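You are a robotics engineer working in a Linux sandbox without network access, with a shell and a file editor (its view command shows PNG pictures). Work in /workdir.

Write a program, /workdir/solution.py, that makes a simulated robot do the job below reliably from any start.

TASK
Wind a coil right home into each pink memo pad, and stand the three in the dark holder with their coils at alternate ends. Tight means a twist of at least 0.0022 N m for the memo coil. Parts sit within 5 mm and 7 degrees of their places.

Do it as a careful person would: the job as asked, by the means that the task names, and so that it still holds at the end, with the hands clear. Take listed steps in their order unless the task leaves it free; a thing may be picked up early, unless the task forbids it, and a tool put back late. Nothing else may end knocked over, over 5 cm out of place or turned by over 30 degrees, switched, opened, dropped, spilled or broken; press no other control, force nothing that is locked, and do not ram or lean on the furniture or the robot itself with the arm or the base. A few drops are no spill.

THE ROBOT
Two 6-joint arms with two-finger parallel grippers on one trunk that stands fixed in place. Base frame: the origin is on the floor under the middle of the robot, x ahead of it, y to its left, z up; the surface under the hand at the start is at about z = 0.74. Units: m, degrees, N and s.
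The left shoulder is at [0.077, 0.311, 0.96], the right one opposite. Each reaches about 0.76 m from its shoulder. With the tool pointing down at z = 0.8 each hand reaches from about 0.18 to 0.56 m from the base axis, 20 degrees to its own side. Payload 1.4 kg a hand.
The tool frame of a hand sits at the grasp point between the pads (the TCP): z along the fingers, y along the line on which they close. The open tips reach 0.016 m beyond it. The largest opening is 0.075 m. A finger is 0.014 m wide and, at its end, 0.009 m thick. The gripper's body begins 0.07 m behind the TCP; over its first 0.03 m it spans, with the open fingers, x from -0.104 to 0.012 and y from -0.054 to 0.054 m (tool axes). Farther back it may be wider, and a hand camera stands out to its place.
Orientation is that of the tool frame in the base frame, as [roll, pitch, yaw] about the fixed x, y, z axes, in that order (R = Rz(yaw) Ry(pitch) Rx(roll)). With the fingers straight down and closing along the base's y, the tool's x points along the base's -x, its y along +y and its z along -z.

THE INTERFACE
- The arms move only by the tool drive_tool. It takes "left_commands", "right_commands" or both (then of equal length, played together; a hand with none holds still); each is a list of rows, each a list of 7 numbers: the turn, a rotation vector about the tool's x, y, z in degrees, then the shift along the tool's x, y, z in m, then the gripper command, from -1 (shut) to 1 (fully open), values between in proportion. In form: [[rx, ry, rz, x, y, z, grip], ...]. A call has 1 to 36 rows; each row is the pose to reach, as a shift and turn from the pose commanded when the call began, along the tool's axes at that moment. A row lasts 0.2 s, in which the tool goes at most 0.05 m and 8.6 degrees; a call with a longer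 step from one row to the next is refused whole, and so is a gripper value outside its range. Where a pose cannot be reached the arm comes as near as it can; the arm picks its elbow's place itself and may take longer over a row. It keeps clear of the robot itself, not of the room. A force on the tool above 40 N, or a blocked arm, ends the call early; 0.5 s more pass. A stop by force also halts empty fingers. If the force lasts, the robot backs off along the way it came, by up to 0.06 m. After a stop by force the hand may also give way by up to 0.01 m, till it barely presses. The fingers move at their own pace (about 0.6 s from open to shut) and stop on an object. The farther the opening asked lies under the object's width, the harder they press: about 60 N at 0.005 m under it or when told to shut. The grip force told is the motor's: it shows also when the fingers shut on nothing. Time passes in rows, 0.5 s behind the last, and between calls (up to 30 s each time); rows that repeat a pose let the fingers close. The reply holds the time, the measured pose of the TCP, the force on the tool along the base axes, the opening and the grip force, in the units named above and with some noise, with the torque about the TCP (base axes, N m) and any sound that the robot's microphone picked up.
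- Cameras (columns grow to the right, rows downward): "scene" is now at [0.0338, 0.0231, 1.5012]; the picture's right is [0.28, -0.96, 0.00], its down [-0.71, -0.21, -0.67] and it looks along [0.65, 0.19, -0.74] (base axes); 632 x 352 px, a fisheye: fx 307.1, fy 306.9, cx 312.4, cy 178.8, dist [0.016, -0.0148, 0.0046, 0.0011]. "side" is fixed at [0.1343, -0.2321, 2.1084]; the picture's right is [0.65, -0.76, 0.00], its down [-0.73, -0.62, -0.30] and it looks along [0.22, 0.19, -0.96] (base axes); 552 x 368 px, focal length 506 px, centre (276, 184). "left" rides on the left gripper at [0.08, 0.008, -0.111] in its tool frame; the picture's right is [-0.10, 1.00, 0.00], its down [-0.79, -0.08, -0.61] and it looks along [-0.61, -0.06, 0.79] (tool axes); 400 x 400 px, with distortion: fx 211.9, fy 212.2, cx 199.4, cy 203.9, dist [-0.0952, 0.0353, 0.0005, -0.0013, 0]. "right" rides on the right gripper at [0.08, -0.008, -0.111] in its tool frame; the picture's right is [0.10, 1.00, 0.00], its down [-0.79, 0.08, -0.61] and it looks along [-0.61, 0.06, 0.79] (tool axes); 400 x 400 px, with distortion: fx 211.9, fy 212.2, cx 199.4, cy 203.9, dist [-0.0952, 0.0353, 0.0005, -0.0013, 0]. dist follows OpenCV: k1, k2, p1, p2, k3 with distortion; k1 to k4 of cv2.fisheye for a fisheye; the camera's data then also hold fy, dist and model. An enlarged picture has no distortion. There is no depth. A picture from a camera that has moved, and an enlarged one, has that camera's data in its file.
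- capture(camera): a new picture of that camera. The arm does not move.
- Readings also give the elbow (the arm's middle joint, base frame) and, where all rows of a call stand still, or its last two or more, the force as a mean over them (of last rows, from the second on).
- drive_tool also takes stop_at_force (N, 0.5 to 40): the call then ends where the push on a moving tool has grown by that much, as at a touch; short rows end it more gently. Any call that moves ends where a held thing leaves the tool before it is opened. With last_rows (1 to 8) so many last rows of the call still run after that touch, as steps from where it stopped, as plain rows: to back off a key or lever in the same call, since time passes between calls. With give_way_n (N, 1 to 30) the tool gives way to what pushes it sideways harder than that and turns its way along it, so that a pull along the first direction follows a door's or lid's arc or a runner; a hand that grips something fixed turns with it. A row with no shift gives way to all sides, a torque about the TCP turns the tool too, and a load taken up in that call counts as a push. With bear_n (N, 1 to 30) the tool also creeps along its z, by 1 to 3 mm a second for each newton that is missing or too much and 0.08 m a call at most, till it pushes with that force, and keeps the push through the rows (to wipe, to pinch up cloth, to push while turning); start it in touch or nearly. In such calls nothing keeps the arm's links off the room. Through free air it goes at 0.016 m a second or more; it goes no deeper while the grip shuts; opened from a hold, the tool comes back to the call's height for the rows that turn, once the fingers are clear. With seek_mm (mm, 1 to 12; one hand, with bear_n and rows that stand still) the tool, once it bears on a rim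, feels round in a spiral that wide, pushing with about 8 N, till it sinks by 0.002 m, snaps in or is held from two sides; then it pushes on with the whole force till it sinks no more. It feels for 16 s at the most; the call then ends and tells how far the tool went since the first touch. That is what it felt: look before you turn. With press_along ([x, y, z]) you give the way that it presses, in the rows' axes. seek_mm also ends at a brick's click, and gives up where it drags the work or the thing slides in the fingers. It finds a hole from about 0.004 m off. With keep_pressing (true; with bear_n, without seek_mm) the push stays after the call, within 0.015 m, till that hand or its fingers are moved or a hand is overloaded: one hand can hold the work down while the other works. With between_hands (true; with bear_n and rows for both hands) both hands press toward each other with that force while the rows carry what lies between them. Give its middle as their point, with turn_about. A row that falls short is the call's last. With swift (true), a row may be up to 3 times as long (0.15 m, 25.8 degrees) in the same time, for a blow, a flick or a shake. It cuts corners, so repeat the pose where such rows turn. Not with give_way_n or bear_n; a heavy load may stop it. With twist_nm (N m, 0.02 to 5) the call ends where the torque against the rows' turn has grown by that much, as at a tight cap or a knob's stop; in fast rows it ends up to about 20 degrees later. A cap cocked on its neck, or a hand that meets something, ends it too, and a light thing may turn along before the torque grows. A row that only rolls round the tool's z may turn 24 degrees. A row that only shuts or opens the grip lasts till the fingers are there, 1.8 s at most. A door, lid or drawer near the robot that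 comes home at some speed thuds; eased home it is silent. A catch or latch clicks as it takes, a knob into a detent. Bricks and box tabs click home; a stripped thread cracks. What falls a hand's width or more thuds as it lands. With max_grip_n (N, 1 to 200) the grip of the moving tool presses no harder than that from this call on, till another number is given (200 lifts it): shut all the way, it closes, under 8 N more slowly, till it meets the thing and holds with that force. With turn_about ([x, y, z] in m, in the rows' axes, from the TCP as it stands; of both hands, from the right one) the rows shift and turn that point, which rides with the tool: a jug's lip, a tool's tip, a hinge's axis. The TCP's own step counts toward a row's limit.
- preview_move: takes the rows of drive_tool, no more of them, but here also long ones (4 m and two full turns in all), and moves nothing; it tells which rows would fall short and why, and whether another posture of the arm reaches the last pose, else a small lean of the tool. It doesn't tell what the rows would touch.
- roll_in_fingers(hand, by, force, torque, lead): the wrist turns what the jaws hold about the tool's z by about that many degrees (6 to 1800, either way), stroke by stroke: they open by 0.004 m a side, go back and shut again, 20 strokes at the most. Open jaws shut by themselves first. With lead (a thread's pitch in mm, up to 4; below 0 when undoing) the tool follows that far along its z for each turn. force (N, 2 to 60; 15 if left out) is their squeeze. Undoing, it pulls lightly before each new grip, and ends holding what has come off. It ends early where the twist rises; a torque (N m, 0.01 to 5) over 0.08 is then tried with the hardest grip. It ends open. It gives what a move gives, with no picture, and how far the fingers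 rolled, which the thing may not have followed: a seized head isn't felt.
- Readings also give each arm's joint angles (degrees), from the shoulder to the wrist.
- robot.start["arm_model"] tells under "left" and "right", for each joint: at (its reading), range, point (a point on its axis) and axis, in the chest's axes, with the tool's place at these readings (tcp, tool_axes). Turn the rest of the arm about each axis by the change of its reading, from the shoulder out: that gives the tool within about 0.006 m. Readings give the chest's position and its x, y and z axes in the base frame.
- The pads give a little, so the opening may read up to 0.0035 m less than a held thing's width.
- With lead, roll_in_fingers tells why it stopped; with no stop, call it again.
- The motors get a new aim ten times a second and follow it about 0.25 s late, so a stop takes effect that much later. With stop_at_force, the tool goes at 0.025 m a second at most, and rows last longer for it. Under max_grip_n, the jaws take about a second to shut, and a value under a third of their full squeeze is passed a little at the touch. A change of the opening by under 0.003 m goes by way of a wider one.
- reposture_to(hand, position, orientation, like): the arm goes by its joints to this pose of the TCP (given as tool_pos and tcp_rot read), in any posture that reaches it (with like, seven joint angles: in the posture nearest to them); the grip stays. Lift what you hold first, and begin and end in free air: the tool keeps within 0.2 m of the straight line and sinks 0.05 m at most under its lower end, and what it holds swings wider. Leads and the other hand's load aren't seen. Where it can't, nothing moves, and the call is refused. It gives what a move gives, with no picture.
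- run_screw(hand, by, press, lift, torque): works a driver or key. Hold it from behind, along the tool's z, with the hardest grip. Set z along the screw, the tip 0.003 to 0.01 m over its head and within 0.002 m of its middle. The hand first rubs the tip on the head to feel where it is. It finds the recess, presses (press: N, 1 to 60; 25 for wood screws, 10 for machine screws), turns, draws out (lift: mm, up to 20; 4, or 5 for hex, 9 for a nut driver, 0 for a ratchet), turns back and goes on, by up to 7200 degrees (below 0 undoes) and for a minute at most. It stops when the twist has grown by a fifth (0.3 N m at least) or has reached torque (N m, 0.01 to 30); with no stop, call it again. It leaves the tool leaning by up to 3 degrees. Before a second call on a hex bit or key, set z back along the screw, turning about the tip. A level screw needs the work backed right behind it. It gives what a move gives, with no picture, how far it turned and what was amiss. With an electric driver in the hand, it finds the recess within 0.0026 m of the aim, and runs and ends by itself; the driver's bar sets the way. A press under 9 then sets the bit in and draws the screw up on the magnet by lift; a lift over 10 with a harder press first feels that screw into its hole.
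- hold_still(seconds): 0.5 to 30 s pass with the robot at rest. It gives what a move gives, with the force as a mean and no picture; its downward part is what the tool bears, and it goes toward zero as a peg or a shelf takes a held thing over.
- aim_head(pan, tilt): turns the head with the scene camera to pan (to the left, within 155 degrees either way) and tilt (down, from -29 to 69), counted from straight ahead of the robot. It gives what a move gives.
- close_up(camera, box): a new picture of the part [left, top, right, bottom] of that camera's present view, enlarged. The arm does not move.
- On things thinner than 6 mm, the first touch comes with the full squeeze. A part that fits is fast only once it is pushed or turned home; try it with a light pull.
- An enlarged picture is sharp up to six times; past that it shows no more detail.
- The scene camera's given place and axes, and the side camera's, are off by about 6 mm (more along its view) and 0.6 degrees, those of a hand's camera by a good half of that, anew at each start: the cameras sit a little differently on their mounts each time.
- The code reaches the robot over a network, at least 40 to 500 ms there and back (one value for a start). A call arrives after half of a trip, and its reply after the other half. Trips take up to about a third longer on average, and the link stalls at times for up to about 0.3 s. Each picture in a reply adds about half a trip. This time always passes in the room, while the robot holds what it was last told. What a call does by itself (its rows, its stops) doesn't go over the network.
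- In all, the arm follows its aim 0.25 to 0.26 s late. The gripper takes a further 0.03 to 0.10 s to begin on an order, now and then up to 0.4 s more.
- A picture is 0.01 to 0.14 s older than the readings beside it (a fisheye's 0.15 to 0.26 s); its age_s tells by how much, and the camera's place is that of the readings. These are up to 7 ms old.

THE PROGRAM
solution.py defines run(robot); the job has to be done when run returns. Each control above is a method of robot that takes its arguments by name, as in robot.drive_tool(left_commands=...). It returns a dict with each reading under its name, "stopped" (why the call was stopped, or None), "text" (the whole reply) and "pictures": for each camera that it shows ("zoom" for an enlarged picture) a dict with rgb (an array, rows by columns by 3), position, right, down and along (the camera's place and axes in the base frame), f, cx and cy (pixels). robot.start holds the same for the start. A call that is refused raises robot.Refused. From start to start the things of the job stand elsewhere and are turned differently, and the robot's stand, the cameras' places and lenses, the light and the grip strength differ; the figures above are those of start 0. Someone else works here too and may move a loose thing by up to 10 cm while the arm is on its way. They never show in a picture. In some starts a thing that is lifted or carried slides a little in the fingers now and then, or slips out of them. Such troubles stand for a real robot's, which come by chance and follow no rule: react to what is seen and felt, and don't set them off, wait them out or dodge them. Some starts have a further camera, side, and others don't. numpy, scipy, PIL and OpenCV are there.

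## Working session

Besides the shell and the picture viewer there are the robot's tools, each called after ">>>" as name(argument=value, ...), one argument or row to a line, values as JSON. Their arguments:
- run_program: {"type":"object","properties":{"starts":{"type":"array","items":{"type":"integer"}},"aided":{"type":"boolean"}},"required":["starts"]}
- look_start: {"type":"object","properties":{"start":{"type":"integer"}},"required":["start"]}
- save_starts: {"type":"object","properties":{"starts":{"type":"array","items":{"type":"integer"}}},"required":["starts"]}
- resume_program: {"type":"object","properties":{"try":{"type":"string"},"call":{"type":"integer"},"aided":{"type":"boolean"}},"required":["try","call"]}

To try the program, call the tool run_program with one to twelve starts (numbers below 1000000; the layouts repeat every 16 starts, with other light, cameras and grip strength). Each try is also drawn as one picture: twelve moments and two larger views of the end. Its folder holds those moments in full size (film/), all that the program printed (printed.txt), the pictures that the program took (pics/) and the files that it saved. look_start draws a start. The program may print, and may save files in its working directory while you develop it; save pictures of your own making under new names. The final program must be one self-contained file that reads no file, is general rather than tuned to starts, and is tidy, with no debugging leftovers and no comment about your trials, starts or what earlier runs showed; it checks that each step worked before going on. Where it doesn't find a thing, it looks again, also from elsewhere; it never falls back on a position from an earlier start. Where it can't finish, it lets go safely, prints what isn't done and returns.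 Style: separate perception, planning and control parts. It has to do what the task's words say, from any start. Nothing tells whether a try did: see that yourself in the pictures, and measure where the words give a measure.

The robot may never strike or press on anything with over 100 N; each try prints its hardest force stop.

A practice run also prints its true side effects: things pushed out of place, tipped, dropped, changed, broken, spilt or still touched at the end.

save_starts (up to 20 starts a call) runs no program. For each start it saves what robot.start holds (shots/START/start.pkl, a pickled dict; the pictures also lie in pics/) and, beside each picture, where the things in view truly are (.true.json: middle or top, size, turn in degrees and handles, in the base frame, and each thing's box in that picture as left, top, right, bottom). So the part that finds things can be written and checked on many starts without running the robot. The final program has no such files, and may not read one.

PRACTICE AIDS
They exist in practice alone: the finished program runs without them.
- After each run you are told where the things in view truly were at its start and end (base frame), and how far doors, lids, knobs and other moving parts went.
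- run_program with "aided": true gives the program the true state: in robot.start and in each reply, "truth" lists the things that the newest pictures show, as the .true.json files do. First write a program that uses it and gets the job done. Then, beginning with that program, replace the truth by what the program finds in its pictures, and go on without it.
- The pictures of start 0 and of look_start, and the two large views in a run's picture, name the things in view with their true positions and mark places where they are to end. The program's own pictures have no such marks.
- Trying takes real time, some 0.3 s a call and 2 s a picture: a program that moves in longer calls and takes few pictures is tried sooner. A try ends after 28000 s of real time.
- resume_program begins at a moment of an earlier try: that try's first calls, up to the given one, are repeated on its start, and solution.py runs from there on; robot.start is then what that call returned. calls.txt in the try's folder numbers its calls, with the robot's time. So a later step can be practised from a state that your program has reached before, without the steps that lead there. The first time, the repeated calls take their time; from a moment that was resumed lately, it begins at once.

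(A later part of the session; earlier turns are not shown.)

View /tmp/m1.png

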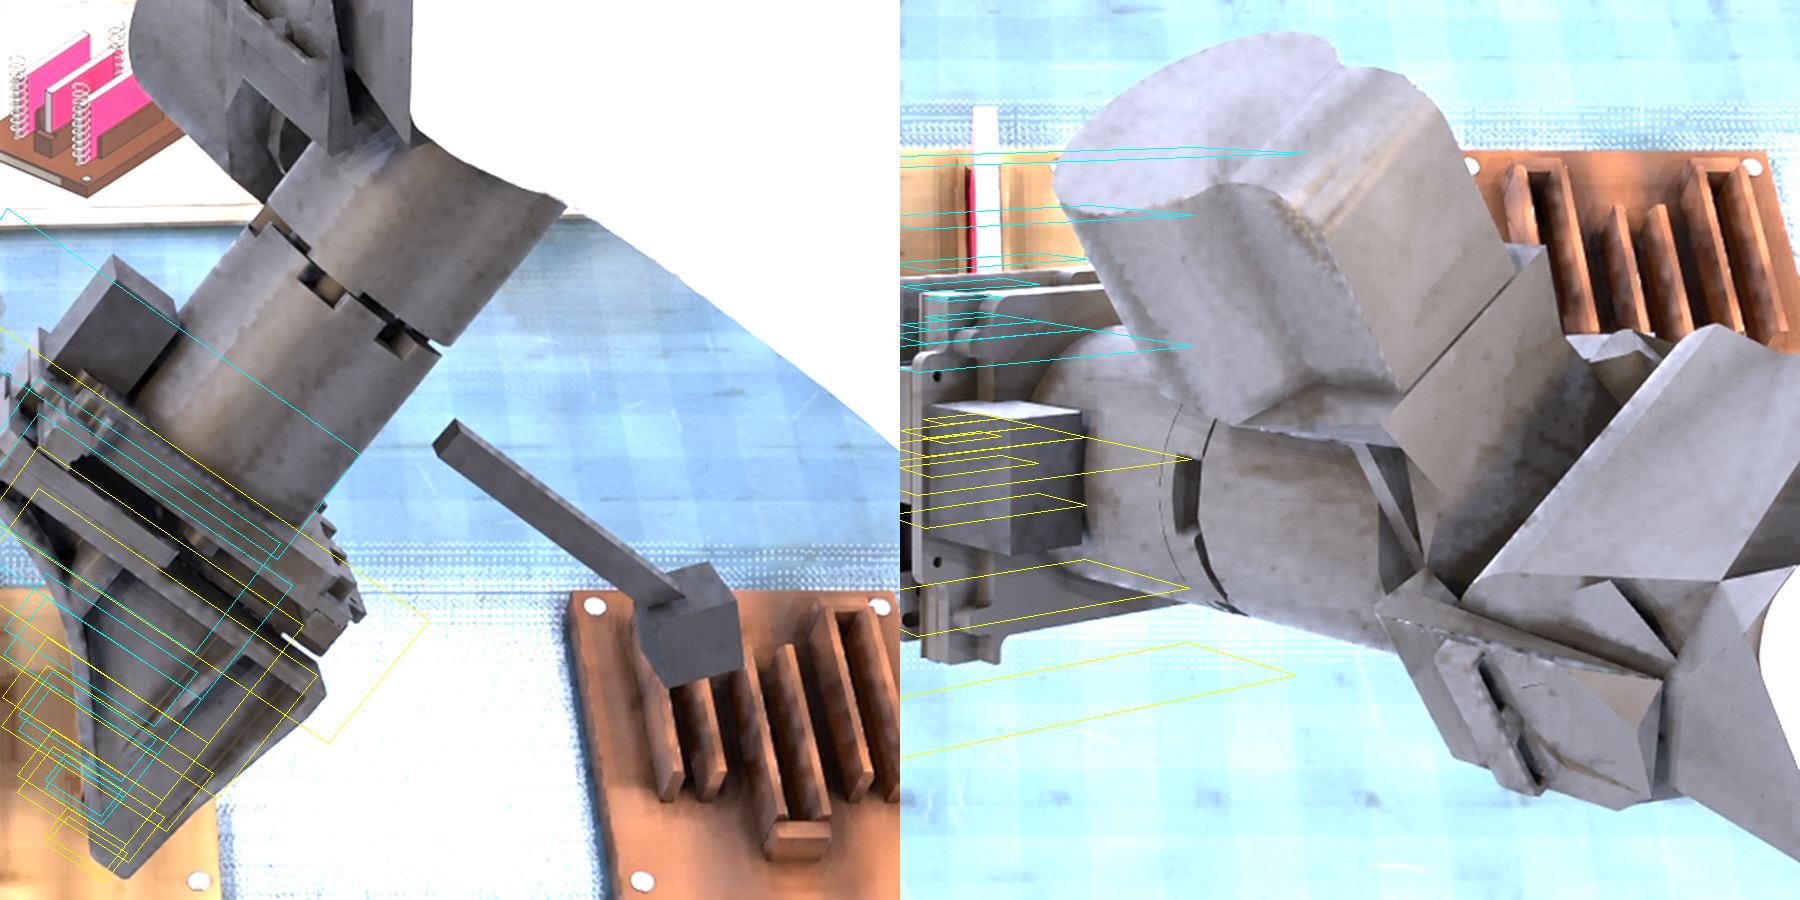

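```bash
cd /workdir && ls && wc -l src/*.py && cat final.sh build.sh dv.sh
```

```text
build.sh
cal.py
dev.py
dv.sh
e1.py
e10.py
e2.py
e3.py
e4.py
e5.py
e6.py
e7.py
e8.py
e9.py
ev.py
final.sh
final_v1.py
held.py
kin.py
lg.sh
lib.py
meas.py
mont.py
old17.py
ph.py
ph2.py
ph3.py
pics
poses.pkl
prog.py
reach.py
reach2.py
res.py
rp.py
runs
shots
slides.py
snap.py
solution.py
src
src_017
src_019
src_021
start0
t1.py
t2.py
t3.py
t4.py
tc.py
tf.py
tk.py
tl1.py
tp.py
tq.py
tr.py
ts.py
ts2.py
ts3.py
ts4.py
ts5.py
ts6.py
vis.py
yaw.py
yaw2.py
   67 src/dev.py
   93 src/faults.py
    6 src/log0.py
  278 src/p1_geometry.py
  361 src/p2_perception.py
  356 src/p3_world.py
  175 src/p4_planning.py
  148 src/p5_control.py
  458 src/p6_job.py
 1942 total
#!/bin/bash
# final.sh out : the tidy build
cd /workdir; out=${1:-solution.py}
cat src/p[1-9]_*.py | grep -v '^ *LOG(' > $out
python3 - $out <<'PY'
import sys, ast, re
src = open(sys.argv[1]).read()
tree = ast.parse(src)
for i, l in enumerate(src.splitlines(), 1):
    if len(l) > 120: print("long", i, len(l))
    if re.search(r'\bLOG\b|\bSTEP\b|open\(["\']|truth', l): print("left", i, l)
# unused names
defs = []
for n in ast.walk(tree):
    if isinstance(n, (ast.FunctionDef, ast.ClassDef)): defs.append(n.name)
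    if isinstance(n, ast.Name) and isinstance(n.ctx, ast.Store): defs.append(n.id)
    if isinstance(n, ast.alias): defs.append((n.asname or n.name).split('.')[0])
for d in sorted(set(defs)):
    if len(re.findall(r'\b' + re.escape(d) + r'\b', src)) < 2 and d not in ("_",): print("unused", d)
for f in ast.walk(tree):
    if isinstance(f, ast.FunctionDef):
        st = {n.id for n in ast.walk(f) if isinstance(n, ast.Name) and isinstance(n.ctx, ast.Store)} | {a.arg for a in f.args.args}
        ld = {n.id for n in ast.walk(f) if isinstance(n, ast.Name) and isinstance(n.ctx, ast.Load)}
        if st - ld - {"_", "self"}: print("unused local", f.name, st - ld - {"_", "self"})
print(len(src.splitlines()), "lines")
PY
#!/bin/bash
# usage: build.sh out [extra files]
cd /workdir; out=$1; shift
cat src/p[1-9]_*.py "$@" > $out
#!/bin/bash
# dv.sh [run call] : build the dev solution
cd /workdir; ./build.sh solution.py src/dev.py; cp solution.py prog.py
if [ -n "$1" ]; then echo "RESUME = ('$1', $2)" >> solution.py; fi
```

```bash
cd /workdir && cat src/p1_geometry.py src/p3_world.py
```

```text
"""Wind a coil into each of three memo pads and stand the pads in the holder.

The left hand takes each coil off its peg and screws it into a pad that stands in the rack.
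Each pad then goes to the holder in the right hand, by way of the cloth if that hand cannot
reach it. The hands' cameras guide every approach and keep the arms calibrated.

Parts: geometry, shapes of the things, perception, planning, control, the job.
Poses are 4 x 4 matrices. Lengths are in metres, and angles in degrees unless stated.
"""
from collections import namedtuple
from contextlib import suppress
from itertools import product

import cv2
import numpy as np
from scipy.ndimage import map_coordinates
from scipy.spatial.transform import Rotation

MM = 1e-3
HANDS = ("left", "right")
PADS = ("pad 1", "pad 2", "pad 3")
COILS = ("coil 1", "coil 2", "coil 3")


class Trouble(Exception):
    """A step did not work out."""


# ---------------------------------------------------------------------------
# Geometry
# ---------------------------------------------------------------------------

def frame(rotation=None, origin=(0, 0, 0)):
    pose = np.eye(4)
    pose[:3, 3] = origin
    if rotation is not None:
        pose[:3, :3] = rotation
    return pose


def shift(x=0.0, y=0.0, z=0.0):
    return frame(origin=(x, y, z))


def turn(axis, degrees):
    return frame(Rotation.from_euler(axis, degrees, degrees=True).as_matrix())


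def inverse(pose):
    back = pose[:3, :3].T
    return frame(back, -back @ pose[:3, 3])


def carry(pose, points):
    return np.asarray(points, float) @ pose[:3, :3].T + pose[:3, 3]


def nudge(vector):
    """The pose of a rotation vector (radians) followed by a shift."""
    return frame(cv2.Rodrigues(np.array(vector[:3], float))[0], vector[3:6])


def difference(goal, pose):
    """Rotation vector (radians) and shift from pose to goal, in the base axes."""
    spin = Rotation.from_matrix(goal[:3, :3] @ pose[:3, :3].T).as_rotvec()
    return np.r_[spin, goal[:3, 3] - pose[:3, 3]]


def displaced(pose, vector):
    """The pose after a turn about its own origin and a shift, in the base axes."""
    return frame(nudge(vector)[:3, :3] @ pose[:3, :3], pose[:3, 3] + vector[3:6])


def apart(a, b):
    """Distance and angle between two poses."""
    step = difference(a, b)
    return np.linalg.norm(step[3:]), np.degrees(np.linalg.norm(step[:3]))


def from_axes(axes, origin):
    u, _, v = np.linalg.svd(np.array(axes, float).T)
    return frame(u @ v, origin)


def swung(a, b):
    """The smallest turn that takes one unit vector to another."""
    axis = np.cross(a, b)
    sine = max(np.linalg.norm(axis), 1e-12)
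    return nudge([*axis / sine * np.arctan2(sine, np.dot(a, b)), 0, 0, 0])


def upright(origin, yaw=0.0):
    return shift(*origin) @ turn("z", yaw)


def heading(pose):
    return np.degrees(np.arctan2(pose[1, 0], pose[0, 0]))


def levelled(pose):
    """The upright pose with the same heading, at zero height."""
    return upright((*pose[:2, 3], 0), heading(pose))


def stands(pose):
    return pose[2, 2] > 0.7


def spread(degrees, metres):
    """Standard deviations of a pose: three of the turn, three of the shift."""
    return np.r_[np.radians(np.broadcast_to(degrees, 3)), np.broadcast_to(metres, 3)]


class Chain:
    """Kinematics of one arm, in radians of its six moving joints."""

    JOINTS = [0, 1, 3, 4, 5, 6]

    def __init__(self, start, hand):
        model = start["arm_model"][hand]
        chest = from_axes(start["chest axes"], start["chest position"])
        axes = np.array(model["axis"], float)[self.JOINTS] @ chest[:3, :3].T
        self.axes = axes / np.linalg.norm(axes, axis=1)[:, None]
        self.points = carry(chest, model["point"])[self.JOINTS]
        self.home = np.radians(model["at"])[self.JOINTS]
        self.limits = np.radians(model["range"])[self.JOINTS]
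        self.home_tool = chest @ from_axes(model["tool_axes"], model["tcp"])

    def _links(self, joints):
        links = [np.eye(4)]
        for axis, point, angle in zip(self.axes, self.points, joints - self.home):
            rotation = cv2.Rodrigues(axis * angle)[0]
            links.append(links[-1] @ frame(rotation, point - rotation @ point))
        return np.array(links)

    def tool(self, joints):
        return self._links(joints)[-1] @ self.home_tool

    def solve(self, goal, joints):
        """The joints that put the tool at goal, or None if there are none near."""
        for _ in range(30):
            links = self._links(joints)
            tool = links[-1] @ self.home_tool
            error = difference(goal, tool)
            if abs(error).max() < 1e-5:
                return joints
            axes = np.einsum("nij,nj->ni", links[:-1, :3, :3], self.axes)
            points = np.einsum("nij,nj->ni", links[:-1, :3, :3], self.points) + links[:-1, :3, 3]
            slope = np.c_[axes, np.cross(axes, tool[:3, 3] - points)].T
            step = np.linalg.solve(slope.T @ slope + 1e-6 * np.eye(6), slope.T @ error)
            joints = joints + step * min(1.0, 0.4 / abs(step).max())
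        return None

    def margin(self, joints):
        """Degrees from the nearest joint limit."""
        return np.degrees(np.minimum(joints - self.limits[:, 0], self.limits[:, 1] - joints).min())


# ---------------------------------------------------------------------------
# Shapes of the things
# ---------------------------------------------------------------------------

CLOTH, WOOD, DARK_WOOD, PINK, PAPER, STEEL, HIDDEN = range(7)
COLOURS = np.array([[105, 135, 165], [175, 130, 85], [105, 65, 45], [205, 28, 108],
                    [215, 212, 228], [180, 180, 190], [0, 0, 0]], float)

TABLE_HEIGHT = 0.74
PINCH = 8 * MM  # from the TCP towards the fingertips, to where things are held
PLATE = 12.2 * MM
WALL_HEIGHT = 20 * MM
SCREW_RADIUS, SCREW_HEIGHT = 3.7 * MM, 0.65 * MM
PAD_LENGTH, PAD_THICKNESS, PAD_HEIGHT = 90 * MM, 8.1 * MM, 58 * MM
COIL_RADIUS, COIL_PITCH, COIL_TURNS, WIRE = 6.47 * MM, 7.5 * MM, 10, 1.4 * MM
COIL_LENGTH, COIL_WIDTH = COIL_PITCH * COIL_TURNS, 2 * COIL_RADIUS + WIRE

# Frames: a fixture's is at the middle of its plate's top, a pad's at the middle
# of its foot with the holes towards -x, a coil's at its foot with the wire's end at +y.
RACK_SLOTS = [shift(y=y * MM) for y in (-55, 0, 55)]
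HOLDER_SLOTS = [shift(y=-34 * MM), turn("z", 180), shift(y=34 * MM)]
PEGS = {coil: shift(x=x * MM, z=0.6 * MM) for coil, x in zip(COILS, (-50, 0, 50))}
THREAD = shift(x=-44 * MM)

# The half turns that leave a pad's outline as it is; the first two also leave it standing.
PAD_FLIPS = [np.eye(4)] + [shift(z=PAD_HEIGHT / 2) @ turn(axis, 180) @ shift(z=-PAD_HEIGHT / 2) for axis in "zxy"]

# Heights of a coil's foot in its pad: at the first hole, and wound right home.
COIL_SEATED, COIL_HOME = 55.8 * MM, 2.6 * MM


class Shape:
    """Boxes (low corner, high corner, materials across x, y and z) and screw heads, in mm."""

    def __init__(self, boxes, screws=()):
        corners = np.array([box[:2] for box in boxes], float) * MM
        self.low, self.high = corners.min(axis=1), corners.max(axis=1)
        self.materials = np.array([np.broadcast_to(box[2], 3) for box in boxes])
        self.screws = np.array(screws, float).reshape(-1, 2) * MM
        self.points, self.tangents = self._outline()

    def _outline(self):
        """Points and tangents along all edges."""
        points, tangents = [np.zeros((0, 3))], [np.zeros((0, 3))]
        for low, high, materials in zip(self.low, self.high, self.materials):
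            if materials[0] == HIDDEN:
                continue
            for axis, first, second in product(range(3), (low, high), (low, high)):
                length = high[axis] - low[axis]
                count = max(4, round(length / (4 * MM)))
                end = min(2 * MM, length / 3)
                edge = np.zeros((count, 3))
                edge[:, axis] = np.linspace(low[axis] + end, high[axis] - end, count)
                edge[:, axis - 1], edge[:, axis - 2] = first[axis - 1], second[axis - 2]
                points.append(edge)
                tangents.append(np.tile(np.eye(3)[axis], (count, 1)))
        angles = np.arange(12) * np.pi / 6
        ring = np.c_[np.cos(angles), np.sin(angles), np.zeros(12)]
        for x, y in self.screws:
            points.append(SCREW_RADIUS * ring + (x, y, SCREW_HEIGHT))
            tangents.append(np.roll(ring, -3, axis=0))
        return np.vstack(points), np.vstack(tangents)

    def cast(self, origin, rays):
        """How far along each ray the shape is met (inf if not), and its material there."""
        rays = np.where(abs(rays) < 1e-9, 1e-9, rays)
        a, b = (self.low - origin) / rays[:, None], (self.high - origin) / rays[:, None]
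        near = np.minimum(a, b)
        enter = near.max(axis=2)
        enter[(enter > np.maximum(a, b).min(axis=2)) | (enter < 0)] = np.inf
        rows, box = np.arange(len(rays)), enter.argmin(axis=1)
        depth, material = enter[rows, box], self.materials[box, near[rows, box].argmax(axis=1)]
        level = (SCREW_HEIGHT - origin[2]) / rays[:, 2]
        for screw in self.screws:
            off = np.linalg.norm(origin[:2] + level[:, None] * rays[:, :2] - screw, axis=1)
            hit = (off < SCREW_RADIUS) & (level > 0) & (level < depth)
            depth[hit], material[hit] = level[hit], STEEL
        return depth, material


def slotted_plate(half_x, half_y, screw, slots, material):
    """A plate with two side walls and an end stop for each slot; its near edge bears a label."""
    thickness, height = PLATE / MM, WALL_HEIGHT / MM
    boxes = [((-half_x, -half_y, -thickness), (half_x, half_y, 0), material),
             ((-half_x - 0.2, -36, -thickness), (-half_x, 36, 0), HIDDEN)]
    walls = [((-28.2, 4.8, 0), (49.8, 8.8, height)), ((-28.2, -4.8, 0), (49.8, -8.8, height)),
             ((45.8, -4.8, 0), (49.8, 4.8, height))]
    for slot, wall in product(slots, walls):
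        boxes.append((*carry(slot, np.array(wall) * MM) / MM, material))
    return Shape(boxes, [(a * screw[0], b * screw[1]) for a, b in product((-1, 1), repeat=2)])


def gripper_shape(gap):
    """A rough outline of the fingers and the gripper's body, in the tool frame."""
    boxes = [((-106, -62, -100), (14, 62, -62), HIDDEN)]
    inner = gap / 2 / MM
    for side, (front, back, width, thickness) in product(
            (-1, 1), ((16, 6, 12, 5), (6, -10, 28, 10), (-10, -30, 44, 18), (-30, -70, 75, 32))):
        boxes.append(((-width, side * inner, back), (7, side * (inner + thickness), front), HIDDEN))
    return Shape(boxes)


def helix(turns):
    """Points on the middle of the wire, that many turns from its lower end."""
    angle = 2 * np.pi * turns
    return np.c_[-COIL_RADIUS * np.sin(angle), COIL_RADIUS * np.cos(angle), COIL_PITCH * turns]


def screwed(degrees):
    """The motion of a coil along its own helix; clockwise from above takes it down."""
    return turn("z", degrees) @ shift(z=degrees / 360 * COIL_PITCH)


FIXTURES = {
    "rack": slotted_plate(69.5, 94.1, (61, 86.5), RACK_SLOTS, WOOD),
    "holder": slotted_plate(69.3, 62.8, (60.7, 55.2), HOLDER_SLOTS, DARK_WOOD),
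    "board": Shape([((-79.3, -24.8, -PLATE / MM), (79.3, 24.8, 0), WOOD)], [(-70.8, 0), (70.8, 0)]),
}
PAD = Shape([(np.array([-PAD_LENGTH / 2, -PAD_THICKNESS / 2, 0]) / MM,
              np.array([PAD_LENGTH / 2, PAD_THICKNESS / 2, PAD_HEIGHT]) / MM, (PAPER, PINK, PAPER))])


# ---------------------------------------------------------------------------
# Perception: the bench
# ---------------------------------------------------------------------------

def level_grid(middle, half_x, half_y, cell):
    """Points on a level plane round a middle; x grows down the rows and y along them."""
    xs, ys = (np.arange(-round(half / cell), round(half / cell) + 1) * cell for half in (half_x, half_y))
    return np.stack(np.broadcast_arrays(xs[:, None], ys, 0.0), axis=-1) + middle


def plan_view(view, camera, grid):
    """The picture as seen from above on a level grid, and the cells that it covers."""
    points = carry(inverse(camera), grid)
    return sample(view.rgb, view.pixels(points)), view.shows(points, 1)


def find_plates(view, camera):
    """Rough x, y and yaw (radians) of the three wooden plates, by name; those not seen are left out."""
    grid = level_grid((0.5, 0, TABLE_HEIGHT + PLATE), 0.4, 0.7, 4 * MM)
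    offsets = level_grid((0, 0, 0), 0.16, 0.16, 4 * MM)
    rgb, covered = plan_view(view, camera, grid)
    tone = chroma(rgb)
    warm = (covered & (tone[..., 0] > 0.06)).astype(np.float32)
    not_cloth = (~covered | (tone[..., 0] > 0.03)).astype(np.float32)
    pink = (covered & (tone[..., 1] > 0.1)).astype(np.float32)
    found = {}
    for name, shape in FIXTURES.items():
        best = 0.45
        for yaw in range(-44, 45, 4):
            outside = (abs(carry(turn("z", -yaw), offsets)) - shape.high[0])[..., :2].max(axis=-1)
            plate, ring = outside < 0, (outside > 10 * MM) & (outside < 30 * MM)
            pads = np.minimum(cv2.filter2D(pink, -1, plate / plate.sum()) / 0.01, 1)
            score = (cv2.filter2D(warm, -1, plate / plate.sum()) - 1.5 * cv2.filter2D(not_cloth, -1, ring / ring.sum())
                     - 0.3 * (1 - pads if name == "rack" else pads))
            cell = np.unravel_index(score.argmax(), score.shape)
            if score[cell] > best:
                best, found[name] = score[cell], (*grid[cell][:2], np.radians(yaw))
        LOG("   plate", name, best, np.array(found.get(name, ())))
    return found


def oblongs(grid, cells, width):
    """The upright poses of those patches of cells that have about that width and a pad's length."""
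    count, labels = cv2.connectedComponents(cells.astype(np.uint8))
    for label in range(1, count):
        middle, sides, angle = cv2.minAreaRect((grid[labels == label][:, :2] / MM).astype(np.float32))
        if abs(max(sides) * MM - PAD_LENGTH) < 20 * MM and abs(min(sides) * MM - width) < 11 * MM:
            yield upright((*np.array(middle) * MM, grid[0, 0, 2]), angle + 90 * (sides[1] > sides[0]))


def find_loose_pads(view, camera, grid, free):
    """Rough poses, either way round, of pads that lie on a grid on the cloth or stand on its free cells.

    A cell is under a standing pad if the picture is pink or white at every height above it.
    """
    rgb, covered = plan_view(view, camera, grid + (0, 0, PAD_THICKNESS))
    for pose in oblongs(grid, covered & (chroma(rgb)[..., 1] > 0.1), PAD_HEIGHT):
        yield pose @ shift(y=PAD_HEIGHT / 2, z=COIL_RADIUS) @ turn("x", 90)
    under = free.copy()
    for height in (5 * MM, PAD_HEIGHT / 2, PAD_HEIGHT - 3 * MM):
        rgb, covered = plan_view(view, camera, grid + (0, 0, height))
        tone, bright = chroma(rgb), rgb.max(axis=-1)
        cloth = np.median(tone[covered], axis=0)
        under &= covered & (np.linalg.norm(tone - cloth, axis=-1) > 0.07) & (bright > 0.6 * np.median(bright))
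    yield from oblongs(grid, under, PAD_THICKNESS + 6 * MM)


ArmState = namedtuple("ArmState", "tool joints gap")
Sight = namedtuple("Sight", "camera pose views")


def read_arm(reply, hand):
    rotation = Rotation.from_euler("xyz", reply[f"{hand}_tcp_rot"], degrees=True).as_matrix()
    return ArmState(frame(rotation, reply[f"{hand}_tool_pos"]),
                    np.radians(reply[f"{hand}_joint angles"])[Chain.JOINTS], reply[f"{hand}_finger_gap"])


class World:
    """Where everything is.

    One Kalman filter holds the places of the fixtures together with how far the joints and
    cameras are off their readings. Each loose thing is held relative to what bears it.
    """

    DOUBTS = {
        "left joints": spread(2.0, np.radians(2.0)), "right joints": spread(2.0, np.radians(2.0)),
        "left": spread(0.3, 2.5 * MM), "right": spread(0.3, 2.5 * MM), "scene": spread(0.5, 4 * MM),
        "play": np.radians([0.15, 0.1, 0.1, 0.1, 0.15, 0.2]), "table": np.array([4 * MM]),
        **{name: np.array([12 * MM, 12 * MM, np.radians(3)]) for name in FIXTURES},
    }

    def __init__(self, start):
        self.chains = {hand: Chain(start, hand) for hand in HANDS}
        self.note(start)
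        self.mounts = {hand: inverse(self.arms[hand].tool) @ picture_pose(start["pictures"][hand])
                       for hand in HANDS}
        ends = np.cumsum([len(doubt) for doubt in self.DOUBTS.values()])
        self.part = {name: slice(end - len(doubt), end) for (name, doubt), end in zip(self.DOUBTS.items(), ends)}
        self.values = np.zeros(ends[-1])
        self.covariance = np.diag(np.concatenate(list(self.DOUBTS.values())) ** 2)
        self.things = {}
        self.tight = set()
        self.playing = None
        self.postures = {hand: self.arms[hand].joints for hand in HANDS}

    def note(self, reply):
        self.arms = {hand: read_arm(reply, hand) for hand in HANDS}

    def _reset(self, name, values=0.0):
        part = self.part[name]
        self.values[part] = values
        self.covariance[part, :] = self.covariance[:, part] = 0.0
        self.covariance[part, part] = np.diag(self.DOUBTS[name] ** 2)

    def set_out(self, plates):
        """Begin with the plates as roughly found, the pads in the rack and the coils on their pegs."""
        for name, place in plates.items():
            self._reset(name, place)
        self.things.update({pad: ("rack", slot) for pad, slot in zip(PADS, RACK_SLOTS)})
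        self.things.update({coil: ("board", peg) for coil, peg in PEGS.items()})

    def joint_errors(self, hand, values=None):
        values = self.values if values is None else values
        return values[self.part[f"{hand} joints"]] + values[self.part["play"]] * (hand == self.playing)

    def pose(self, name, values=None):
        values = self.values if values is None else values
        if name in self.things:
            bearer, relative = self.things[name]
            return self.pose(bearer, values) @ relative
        if name in HANDS:
            chain, arm = self.chains[name], self.arms[name]
            return (chain.tool(arm.joints + self.joint_errors(name, values))
                    @ inverse(chain.tool(arm.joints)) @ arm.tool)
        table = shift(z=TABLE_HEIGHT + values[self.part["table"]][0])
        if name == "table":
            return table
        x, y, yaw = values[self.part[name]]
        return table @ nudge((0, 0, yaw, x, y, PLATE))

    def bearer(self, name):
        return self.things[name][0]

    def borne_by(self, bearer):
        """The first thing that a hand, pad or fixture bears, or None."""
        return next((name for name in self.things if self.bearer(name) == bearer), None)

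    def put(self, name, bearer, pose=None):
        """From now on a thing moves with that bearer."""
        pose = self.pose(name) if pose is None else pose
        self.things[name] = (bearer, inverse(self.pose(bearer)) @ pose)

    def over(self, fixture, points):
        """Which points are above a fixture's plate."""
        return (abs(carry(inverse(self.pose(fixture)), points)) < FIXTURES[fixture].high[0])[..., :2].all(axis=-1)

    def let_fall(self, name):
        """A thing has left the fingers: a coil is to be sought on its peg, a pad on whatever is under it."""
        if name in COILS:
            self.things[name] = ("board", PEGS[name])
        else:
            bearer = next((fixture for fixture in FIXTURES if self.over(fixture, self.pose(name)[:3, 3])), "table")
            self.things[name] = (bearer, levelled(inverse(self.pose(bearer)) @ self.pose(name)))

    def camera(self, sight, values=None):
        values = self.values if values is None else values
        seat = self.pose(sight.camera, values) @ self.mounts[sight.camera] if sight.camera in HANDS else sight.pose
        return seat @ nudge(values[self.part[sight.camera]])

    def scene(self, sight, values=None, without=None):
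        """The solid things, posed in the frame of the sight's camera."""
        shapes = {**FIXTURES, **{hand: gripper_shape(self.arms[hand].gap) for hand in HANDS},
                  **dict.fromkeys(PADS, PAD)}
        back = inverse(self.camera(sight, values))
        return {name: (shape, back @ self.pose(name, values)) for name, shape in shapes.items() if name != without}

    def _gain(self, measure, noise):
        """Kalman gain and slope for a small vector that depends on the state."""
        now = measure(self.values)
        slope = np.stack([(measure(self.values + 1e-6 * unit) - now) / 1e-6
                          for unit in np.eye(len(self.values))], axis=1)
        expected = slope @ self.covariance @ slope.T + noise ** 2 * np.eye(len(now))
        return self.covariance @ slope.T @ np.linalg.inv(expected), slope

    def begin_sight(self, camera, pose):
        """A new picture: the joints' play is unknown again, and their sag may have changed."""
        self._reset("play")
        self.playing = camera
        if camera in HANDS:
            self.arms[camera] = self.arms[camera]._replace(tool=pose @ inverse(self.mounts[camera]))
            moved = np.linalg.norm((self.arms[camera].joints - self.postures[camera])[:4])
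            self.postures[camera] = self.arms[camera].joints
            self.loosen(camera, np.hypot(0.03, 0.2 * moved))

    def loosen(self, hand, degrees):
        """Trust less what has been learnt of an arm's joints."""
        part = self.part[f"{hand} joints"]
        self.covariance[part, part] += np.eye(6) * np.radians(degrees) ** 2

    def observe(self, sight, search=0.0):
        """Learn from the outlines of the fixtures. With search, the camera may be so many radians off."""
        values = self.values
        if search:
            goal = self.camera(sight) @ best_turn(sight.views[0], self.scene(sight), FIXTURES, search)
            gain, _ = self._gain(lambda trial: difference(self.camera(sight, trial), goal), 1e-4)
            values = values - gain @ difference(self.camera(sight), goal)

        def find(trial, reach):
            scene = self.scene(sight, trial)
            return [find_edges(view, scene, name, reach)
                    for view in (sight.views[:1] if reach > 3 else sight.views) for name in FIXTURES]

        def poses_of(trial):
            back = inverse(self.camera(sight, trial))
            return {name: back @ self.pose(name, trial) for name in FIXTURES}

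        fit = adjust(find, poses_of, self.values, np.linalg.inv(self.covariance), values,
                     (10, 7, 5, 3, 2) if search else (5, 3, 2))
        LOG("   observe", sight.camera, fit.agreeing.sum(), fit.sought.sum(), STEP(self.camera(sight, fit.values), self.camera(sight)))
        if fit.agreeing.sum() < max(25, 0.45 * fit.sought.sum()):
            return False
        self.values, self.covariance = fit.values, np.linalg.inv(fit.information)
        return True

    def centre_on(self, hand, point):
        """Learn from a point that is known to lie midway between the shut fingers."""
        part = self.part[hand]
        seen = inverse(self.pose(hand) @ self.mounts[hand] @ nudge(self.values[part]))
        held = {name: seen @ self.pose(name) for name in self.things if self.bearer(name) == hand}

        def aside(values):
            return carry(self.mounts[hand] @ nudge(values[part]) @ seen, point)[1:2]

        LOG("   centre_on", hand, aside(self.values) * 1e3)
        gain, slope = self._gain(aside, 0.3 * MM)
        self.values = self.values - gain @ aside(self.values)
        self.covariance = self.covariance - gain @ slope @ self.covariance
        for name, pose in held.items():
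            self.things[name] = (hand, self.mounts[hand] @ nudge(self.values[part]) @ pose)


class Eyes:
    """Takes pictures and brings the world up to date with them."""

    def __init__(self, robot, world):
        self.robot, self.world = robot, world

    def capture(self, camera, points=None):
        """A whole picture and, given points, an enlarged one around them."""
        picture = self.robot.capture(camera=camera)["pictures"][camera]
        pose = picture_pose(picture)
        self.world.begin_sight(camera, pose)
        sight = Sight(camera, pose, [View(picture, pose)])
        if points is not None:
            self.enlarge(sight, points)
        return sight

    def enlarge(self, sight, points):
        whole = sight.views[0]
        pixels = whole.pixels(carry(inverse(self.world.camera(sight)), points))
        half = np.clip(np.ptp(pixels, axis=0).max() / 2 + 3, 20, whole.size.min() / 2 - 1)
        middle = np.clip((pixels.min(axis=0) + pixels.max(axis=0)) / 2, half, whole.size - half)
        box = [int(value) for value in np.r_[middle - half, middle + half]]
        sight.views.append(View(self.robot.close_up(camera=sight.camera, box=box)["pictures"]["zoom"], sight.pose))

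    def look(self, hand, points):
        """A picture by a hand's camera, enlarged around some points, from which the hand's place is learnt."""
        sight = self.capture(hand, points)
        if not self.world.observe(sight):
            covariance = self.world.covariance.copy()
            self.world.loosen(hand, 0.7)
            if self.world.observe(sight, search=0.07):
                self.enlarge(sight, points)
            else:
                self.world.covariance = covariance
        return sight

    def survey(self):
        """Find the three fixtures with the head's camera."""
        sight = self.capture("scene")
        plates = find_plates(sight.views[0], sight.pose)
        if len(plates) < len(FIXTURES):
            return False
        self.world.set_out(plates)
        for name in FIXTURES:
            self.enlarge(sight, self.around(name, 15 * MM))
        return self.world.observe(sight, search=0.02)

    def around(self, name, margin=5 * MM):
        """The corners of a box round a thing."""
        if name in COILS:
            low, high = np.array([-COIL_RADIUS, -COIL_RADIUS, 0]), np.array([COIL_RADIUS, COIL_RADIUS, COIL_LENGTH])
        else:
            shape = FIXTURES.get(name, PAD)
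            low, high = shape.low[0], shape.high[0]
        return carry(self.world.pose(name), list(product(*zip(low - margin, high + margin))))

    def _expect_pad(self, name):
        """Where a pad may be on what bears it: poses, the likeliest first; the pivot of its freedom; the doubt."""
        bearer, relative = self.world.things[name]
        along, upward, pivot = (0, 3, -3), (0,), np.zeros(3)
        if bearer in HANDS:
            upward += (-3.75, -7.5, -11.25, -15, -18.75, 3.75)
            pivot = carry(inverse(relative), (0, 0, PINCH)) * (1, 0, 1)
            square = swung(relative[:3, 1], (0, np.sign(relative[1, 1]), 0)) @ frame(relative[:3, :3])
            relative = shift(z=PINCH) @ square @ shift(*-pivot)
            doubt = spread((1, 1.5, 1), (1.5 * MM, 1.5 * MM, 2 * MM))
        elif not stands(relative):
            pivot = np.array([0, 0, PAD_HEIGHT / 2])
            doubt = spread((5, 4, 3), (5 * MM, 2.5 * MM, 5 * MM))
        elif bearer == "table":
            along += (9, -9, 15, -15)
            relative, doubt = levelled(relative), spread((0.7, 0.5, 5), (6 * MM, 6 * MM, 1.5 * MM))
        else:
            relative, doubt = levelled(relative), spread((1.5, 0.3, 1), (3 * MM, 1.5 * MM, 0.2 * MM))
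        pose = self.world.pose(bearer) @ relative
        return [pose @ shift(x * MM, 0, z * MM) for x, z in product(along, upward)], pivot, doubt

    def see_pad(self, sight, name, coil=None, ways=1):
        """Measure a pad near where it is thought to be, together with the coil in it if one is named."""
        poses, pivot, doubt = self._expect_pad(name)
        camera, scene = self.world.camera(sight), self.world.scene(sight, without=name)
        guesses = [inverse(camera) @ pose @ flip for pose, flip in product(poses, PAD_FLIPS[:ways])]
        if coil is None:
            pose = fit_pad(sight.views, scene, guesses[:1], pivot, doubt)
        else:
            pose = fit_pad(sight.views, scene, guesses, pivot, doubt, self.world.things[coil][1])
        if pose is not None:
            LOG("   see", name, STEP(camera @ pose, self.world.pose(name)))
            self.world.put(name, self.world.bearer(name), camera @ pose)
        return pose is not None

    def search_cloth(self, name):
        """Look with the head's camera for a pad on the cloth, far round its last place."""
        grid = level_grid((*self.world.pose(name)[:2, 3], self.world.pose("table")[2, 3]), 0.16, 0.16, 1.5 * MM)
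        free = ~np.any([self.world.over(fixture, grid) for fixture in FIXTURES], axis=0)
        sight = self.capture("scene", grid.reshape(-1, 3))
        before = self.world.things[name]
        for pose in find_loose_pads(sight.views[-1], self.world.camera(sight), grid, free):
            LOG("   search", name, pose[:3, 3] * 1e3, heading(pose), stands(pose))
            self.world.put(name, "table", pose)
            self.enlarge(sight, self.around(name, 25 * MM))
            if self.see_pad(sight, name, self.world.borne_by(name), ways=2 if stands(pose) else 4):
                return
        self.world.things[name] = before

    def see_coil(self, sight, name, reach=4.5 * MM):
        """Measure a coil near where it is thought to be."""
        camera = self.world.camera(sight)
        pose = fit_coil(sight.views[-1], self.world.scene(sight), inverse(camera) @ self.world.pose(name), reach)
        if pose is not None:
            LOG("   see", name, STEP(camera @ pose, self.world.pose(name)))
            self.world.put(name, self.world.bearer(name), camera @ pose)
        return pose is not None
```

```bash
cd /workdir && cat src/p4_planning.py
```

```text
# ---------------------------------------------------------------------------
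# Planning
# ---------------------------------------------------------------------------

FINGERS_DOWN = turn("y", 180)
SIDE = {"left": 1, "right": -1}
COIL_PINCH, PAD_PINCH = 15 * MM, 20 * MM  # how far below its top a thing is held

Strokes = namedtuple("Strokes", "lean first last")
Tipping = namedtuple("Tipping", "hand face place drag_grip tip_grip")


def hand_at(point, yaw, lean, roll=0.0):
    """The tool pose that pinches at a point; its fingers lean from straight down towards the yaw."""
    return upright(point, yaw) @ turn("x", roll) @ turn("y", -lean) @ FINGERS_DOWN @ shift(z=-PINCH)


def hand_terms(pose):
    """The point, yaw, lean and roll that give a tool pose."""
    yaw, roll, pitch = Rotation.from_matrix((pose @ FINGERS_DOWN)[:3, :3]).as_euler("ZXY", degrees=True)
    return np.r_[carry(pose, (0, 0, PINCH)), yaw, -pitch, roll]


def glide(start, goal, step, degrees=7.5):
    """Evenly spaced poses after start up to goal. The yaw never goes round behind the hand."""
    first, last = hand_terms(start), hand_terms(goal)
    swing = abs(last - first)[3:]
    way = np.linalg.norm((last - first)[:3])
    count = int(np.ceil(max(1, way / step, np.hypot(swing[0] + swing[2], swing[1]) / degrees)))
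    return [hand_at(terms[:3], *terms[3:]) for terms in np.linspace(first, last, count + 1)[1:]]


def winding(start, axis, degrees, room=np.inf):
    """Poses after start that turn clockwise about an upright axis and follow the pitch as far as there is room."""
    angles = np.linspace(0, degrees, int(degrees / 7.5) + 2)[1:]
    return [upright((*axis[:2], -min(angle / 360 * COIL_PITCH, room)), -angle) @ shift(*-axis[:2]) @ start
            for angle in angles]


def raised(pose, height):
    return shift(z=height) @ pose


def tipped(place, face, degrees):
    """A pad's pose when it is tipped from a standing place about its foot; face (1 or -1) is the side that goes up."""
    return place @ shift(z=COIL_RADIUS) @ turn("x", face * degrees)


def coil_end_grip(face, yaw, lean):
    """A grip with the very fingertips on the free end of a lying pad's coil, in the pad's frame."""
    end = THREAD @ shift(z=COIL_HOME + COIL_LENGTH - 6 * MM)
    return end @ turn("x", -90 * face) @ hand_at((0, 0, (1.5 + abs(lean) / 6) * MM), yaw - 90 * face, lean)


class Planner:
    """Chooses hand poses that the arms can reach."""

    SPARE = 4.0
    STRAIGHTEST_ELBOW = np.radians(32)

    def __init__(self, world):
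        self.world = world

    def joints_for(self, hand, pose):
        """The joint readings at which the tool is truly at a pose, or None if there are none."""
        chain, errors = self.world.chains[hand], self.world.joint_errors(hand)
        seed = chain.home.copy()
        offset, home = pose[:2, 3] - chain.points[0, :2], chain.points[3, :2] - chain.points[0, :2]
        swing = np.arctan2(offset[1], offset[0]) - np.arctan2(home[1], home[0])
        seed[0] += swing * chain.axes[0, 2]
        seed[5] += (np.radians(hand_terms(pose)[3] - hand_terms(chain.home_tool)[3]) - swing) * chain.axes[5, 2]
        joints = chain.solve(pose, seed)
        return None if joints is None else joints - errors

    def reaches(self, hand, *poses):
        for pose in poses:
            joints = self.joints_for(hand, pose)
            if (joints is None or self.world.chains[hand].margin(joints) < self.SPARE
                    or joints[2] < self.STRAIGHTEST_ELBOW):
                return False
        return True

    def command(self, hand, pose):
        """The pose to ask for, in the robot's own readings, so that the tool truly gets to a pose."""
        joints = self.joints_for(hand, pose)
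        if joints is None:
            raise Trouble(f"the {hand} hand cannot reach {np.round(pose[:3, 3], 3)}")
        return self.world.chains[hand].tool(joints)

    def parking(self, hand):
        return hand_at((0.27, SIDE[hand] * 0.46, 0.97), 0, 0)

    def view_of(self, hand, point, yaw, lean, distance):
        """A pose from which the hand's camera sees a point, or None."""
        for slant in range(lean, 46, 10):
            pose = hand_at(point, yaw, slant) @ shift(z=-distance)
            if self.reaches(hand, pose):
                return pose
        return None

    def strokes(self, hand, thread):
        """Lean, first yaw and last yaw of the best winding stroke about a pad's thread."""
        ends = [carry(thread, (0, 0, height)) for height in (PAD_HEIGHT + 14 * MM, PAD_HEIGHT + COIL_LENGTH)]
        options = []
        for lean in (15, 20, 25, 30):
            first = None
            for yaw in range(90, -131, -10):
                if not self.reaches(hand, *(hand_at(point, yaw, lean) for point in ends)):
                    first = None
                    continue
                first = yaw if first is None else first
                options.append((min(first - yaw, 200) - 4 * lean, -abs(first + yaw + 40), lean, first, yaw))
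        if not options or max(options)[3] - max(options)[4] < 60:
            raise Trouble("a pad is out of reach for winding")
        return Strokes(*max(options)[2:])

    def entry_yaw(self, hand, thread, strokes):
        """The yaw at which to bring a coil over a thread."""
        lean, first, last = strokes
        point = carry(thread, (0, 0, PAD_HEIGHT + COIL_LENGTH + 5 * MM))
        for yaw in range(min(first, 40), last + 80, -10):
            if self.reaches(hand, hand_at(point, yaw, lean)):
                return yaw
        return min(first, last + 90)

    def coil_grip(self, hand, coil, lean):
        """The tool pose at which to take a standing coil."""
        point = carry(coil, (0, 0, COIL_LENGTH - COIL_PINCH))
        for slant, yaw in product((lean, lean + 5), (20, -20, 0, -45, 45, -70)):
            grip = hand_at(point, yaw, slant)
            if self.reaches(hand, grip, raised(grip, 85 * MM)):
                return grip
        raise Trouble("a coil is out of reach")

    def pad_grip(self, hand, pad, place):
        """A grip across a pad's faces, in the pad's frame, that serves both where it is and at a place."""
        for lean, yaw in product((10, 15, 20, 25), (0, 180)):
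            grip = hand_at((0, 0, PAD_HEIGHT - PAD_PINCH), yaw, lean)
            if self.reaches(hand, *(raised(pose @ grip, height) for pose in (pad, place) for height in (0, 55 * MM))):
                return grip
        return None

    def cloth_places(self, yaws=(-80, -100, -60, -40, -20, 0, 100, 80, 120, 140, 160, 180)):
        """Poses for a pad on the free cloth in front of the fixtures."""
        x, z = self.world.pose("rack")[0, 3] - 0.165, self.world.pose("table")[2, 3]
        return [upright((x, y, z), yaw) for y, yaw in product((0.02, 0.06, -0.02, 0.1, -0.1), yaws)]

    def passing(self, pad, slot):
        """Which hand can stand a pad where on the cloth, for the right hand to take it on to a slot."""
        for place, hand in product(self.cloth_places(), HANDS):
            if self.pad_grip(hand, pad, place) is not None and self.pad_grip("right", place, slot) is not None:
                return hand, place
        raise Trouble("there is no way to pass a pad on to the holder")

    def resting_place(self, hand, grip):
        """Where on the cloth a hand can stand the pad that it holds with that grip."""
        for place in self.cloth_places():
            if self.reaches(hand, place @ grip, raised(place @ grip, 55 * MM)):
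                return place
        raise Trouble("there is no place to stand a pad")

    def tipping(self, pad):
        """How to draw a lying pad to a place where a hand has room to tip it up, along the fixtures' front."""
        face = np.sign(pad[2, 1])
        tip_grip = coil_end_grip(face, 0, -25)
        for lean, hand, yaw in product((10, 20), HANDS, (0, 180)):
            drag_grip = coil_end_grip(face, yaw, lean)
            for place in self.cloth_places(90 * (face - SIDE[hand]) + np.array([0, 10, -10])):
                lying = tipped(place, face, 90)
                grips = [pad @ drag_grip, lying @ drag_grip, lying @ tip_grip, place @ tip_grip]
                if self.reaches(hand, *grips, *(raised(grip, 45 * MM) for grip in grips)):
                    return Tipping(hand, face, place, drag_grip, tip_grip)
        raise Trouble("a fallen pad is out of reach")
```

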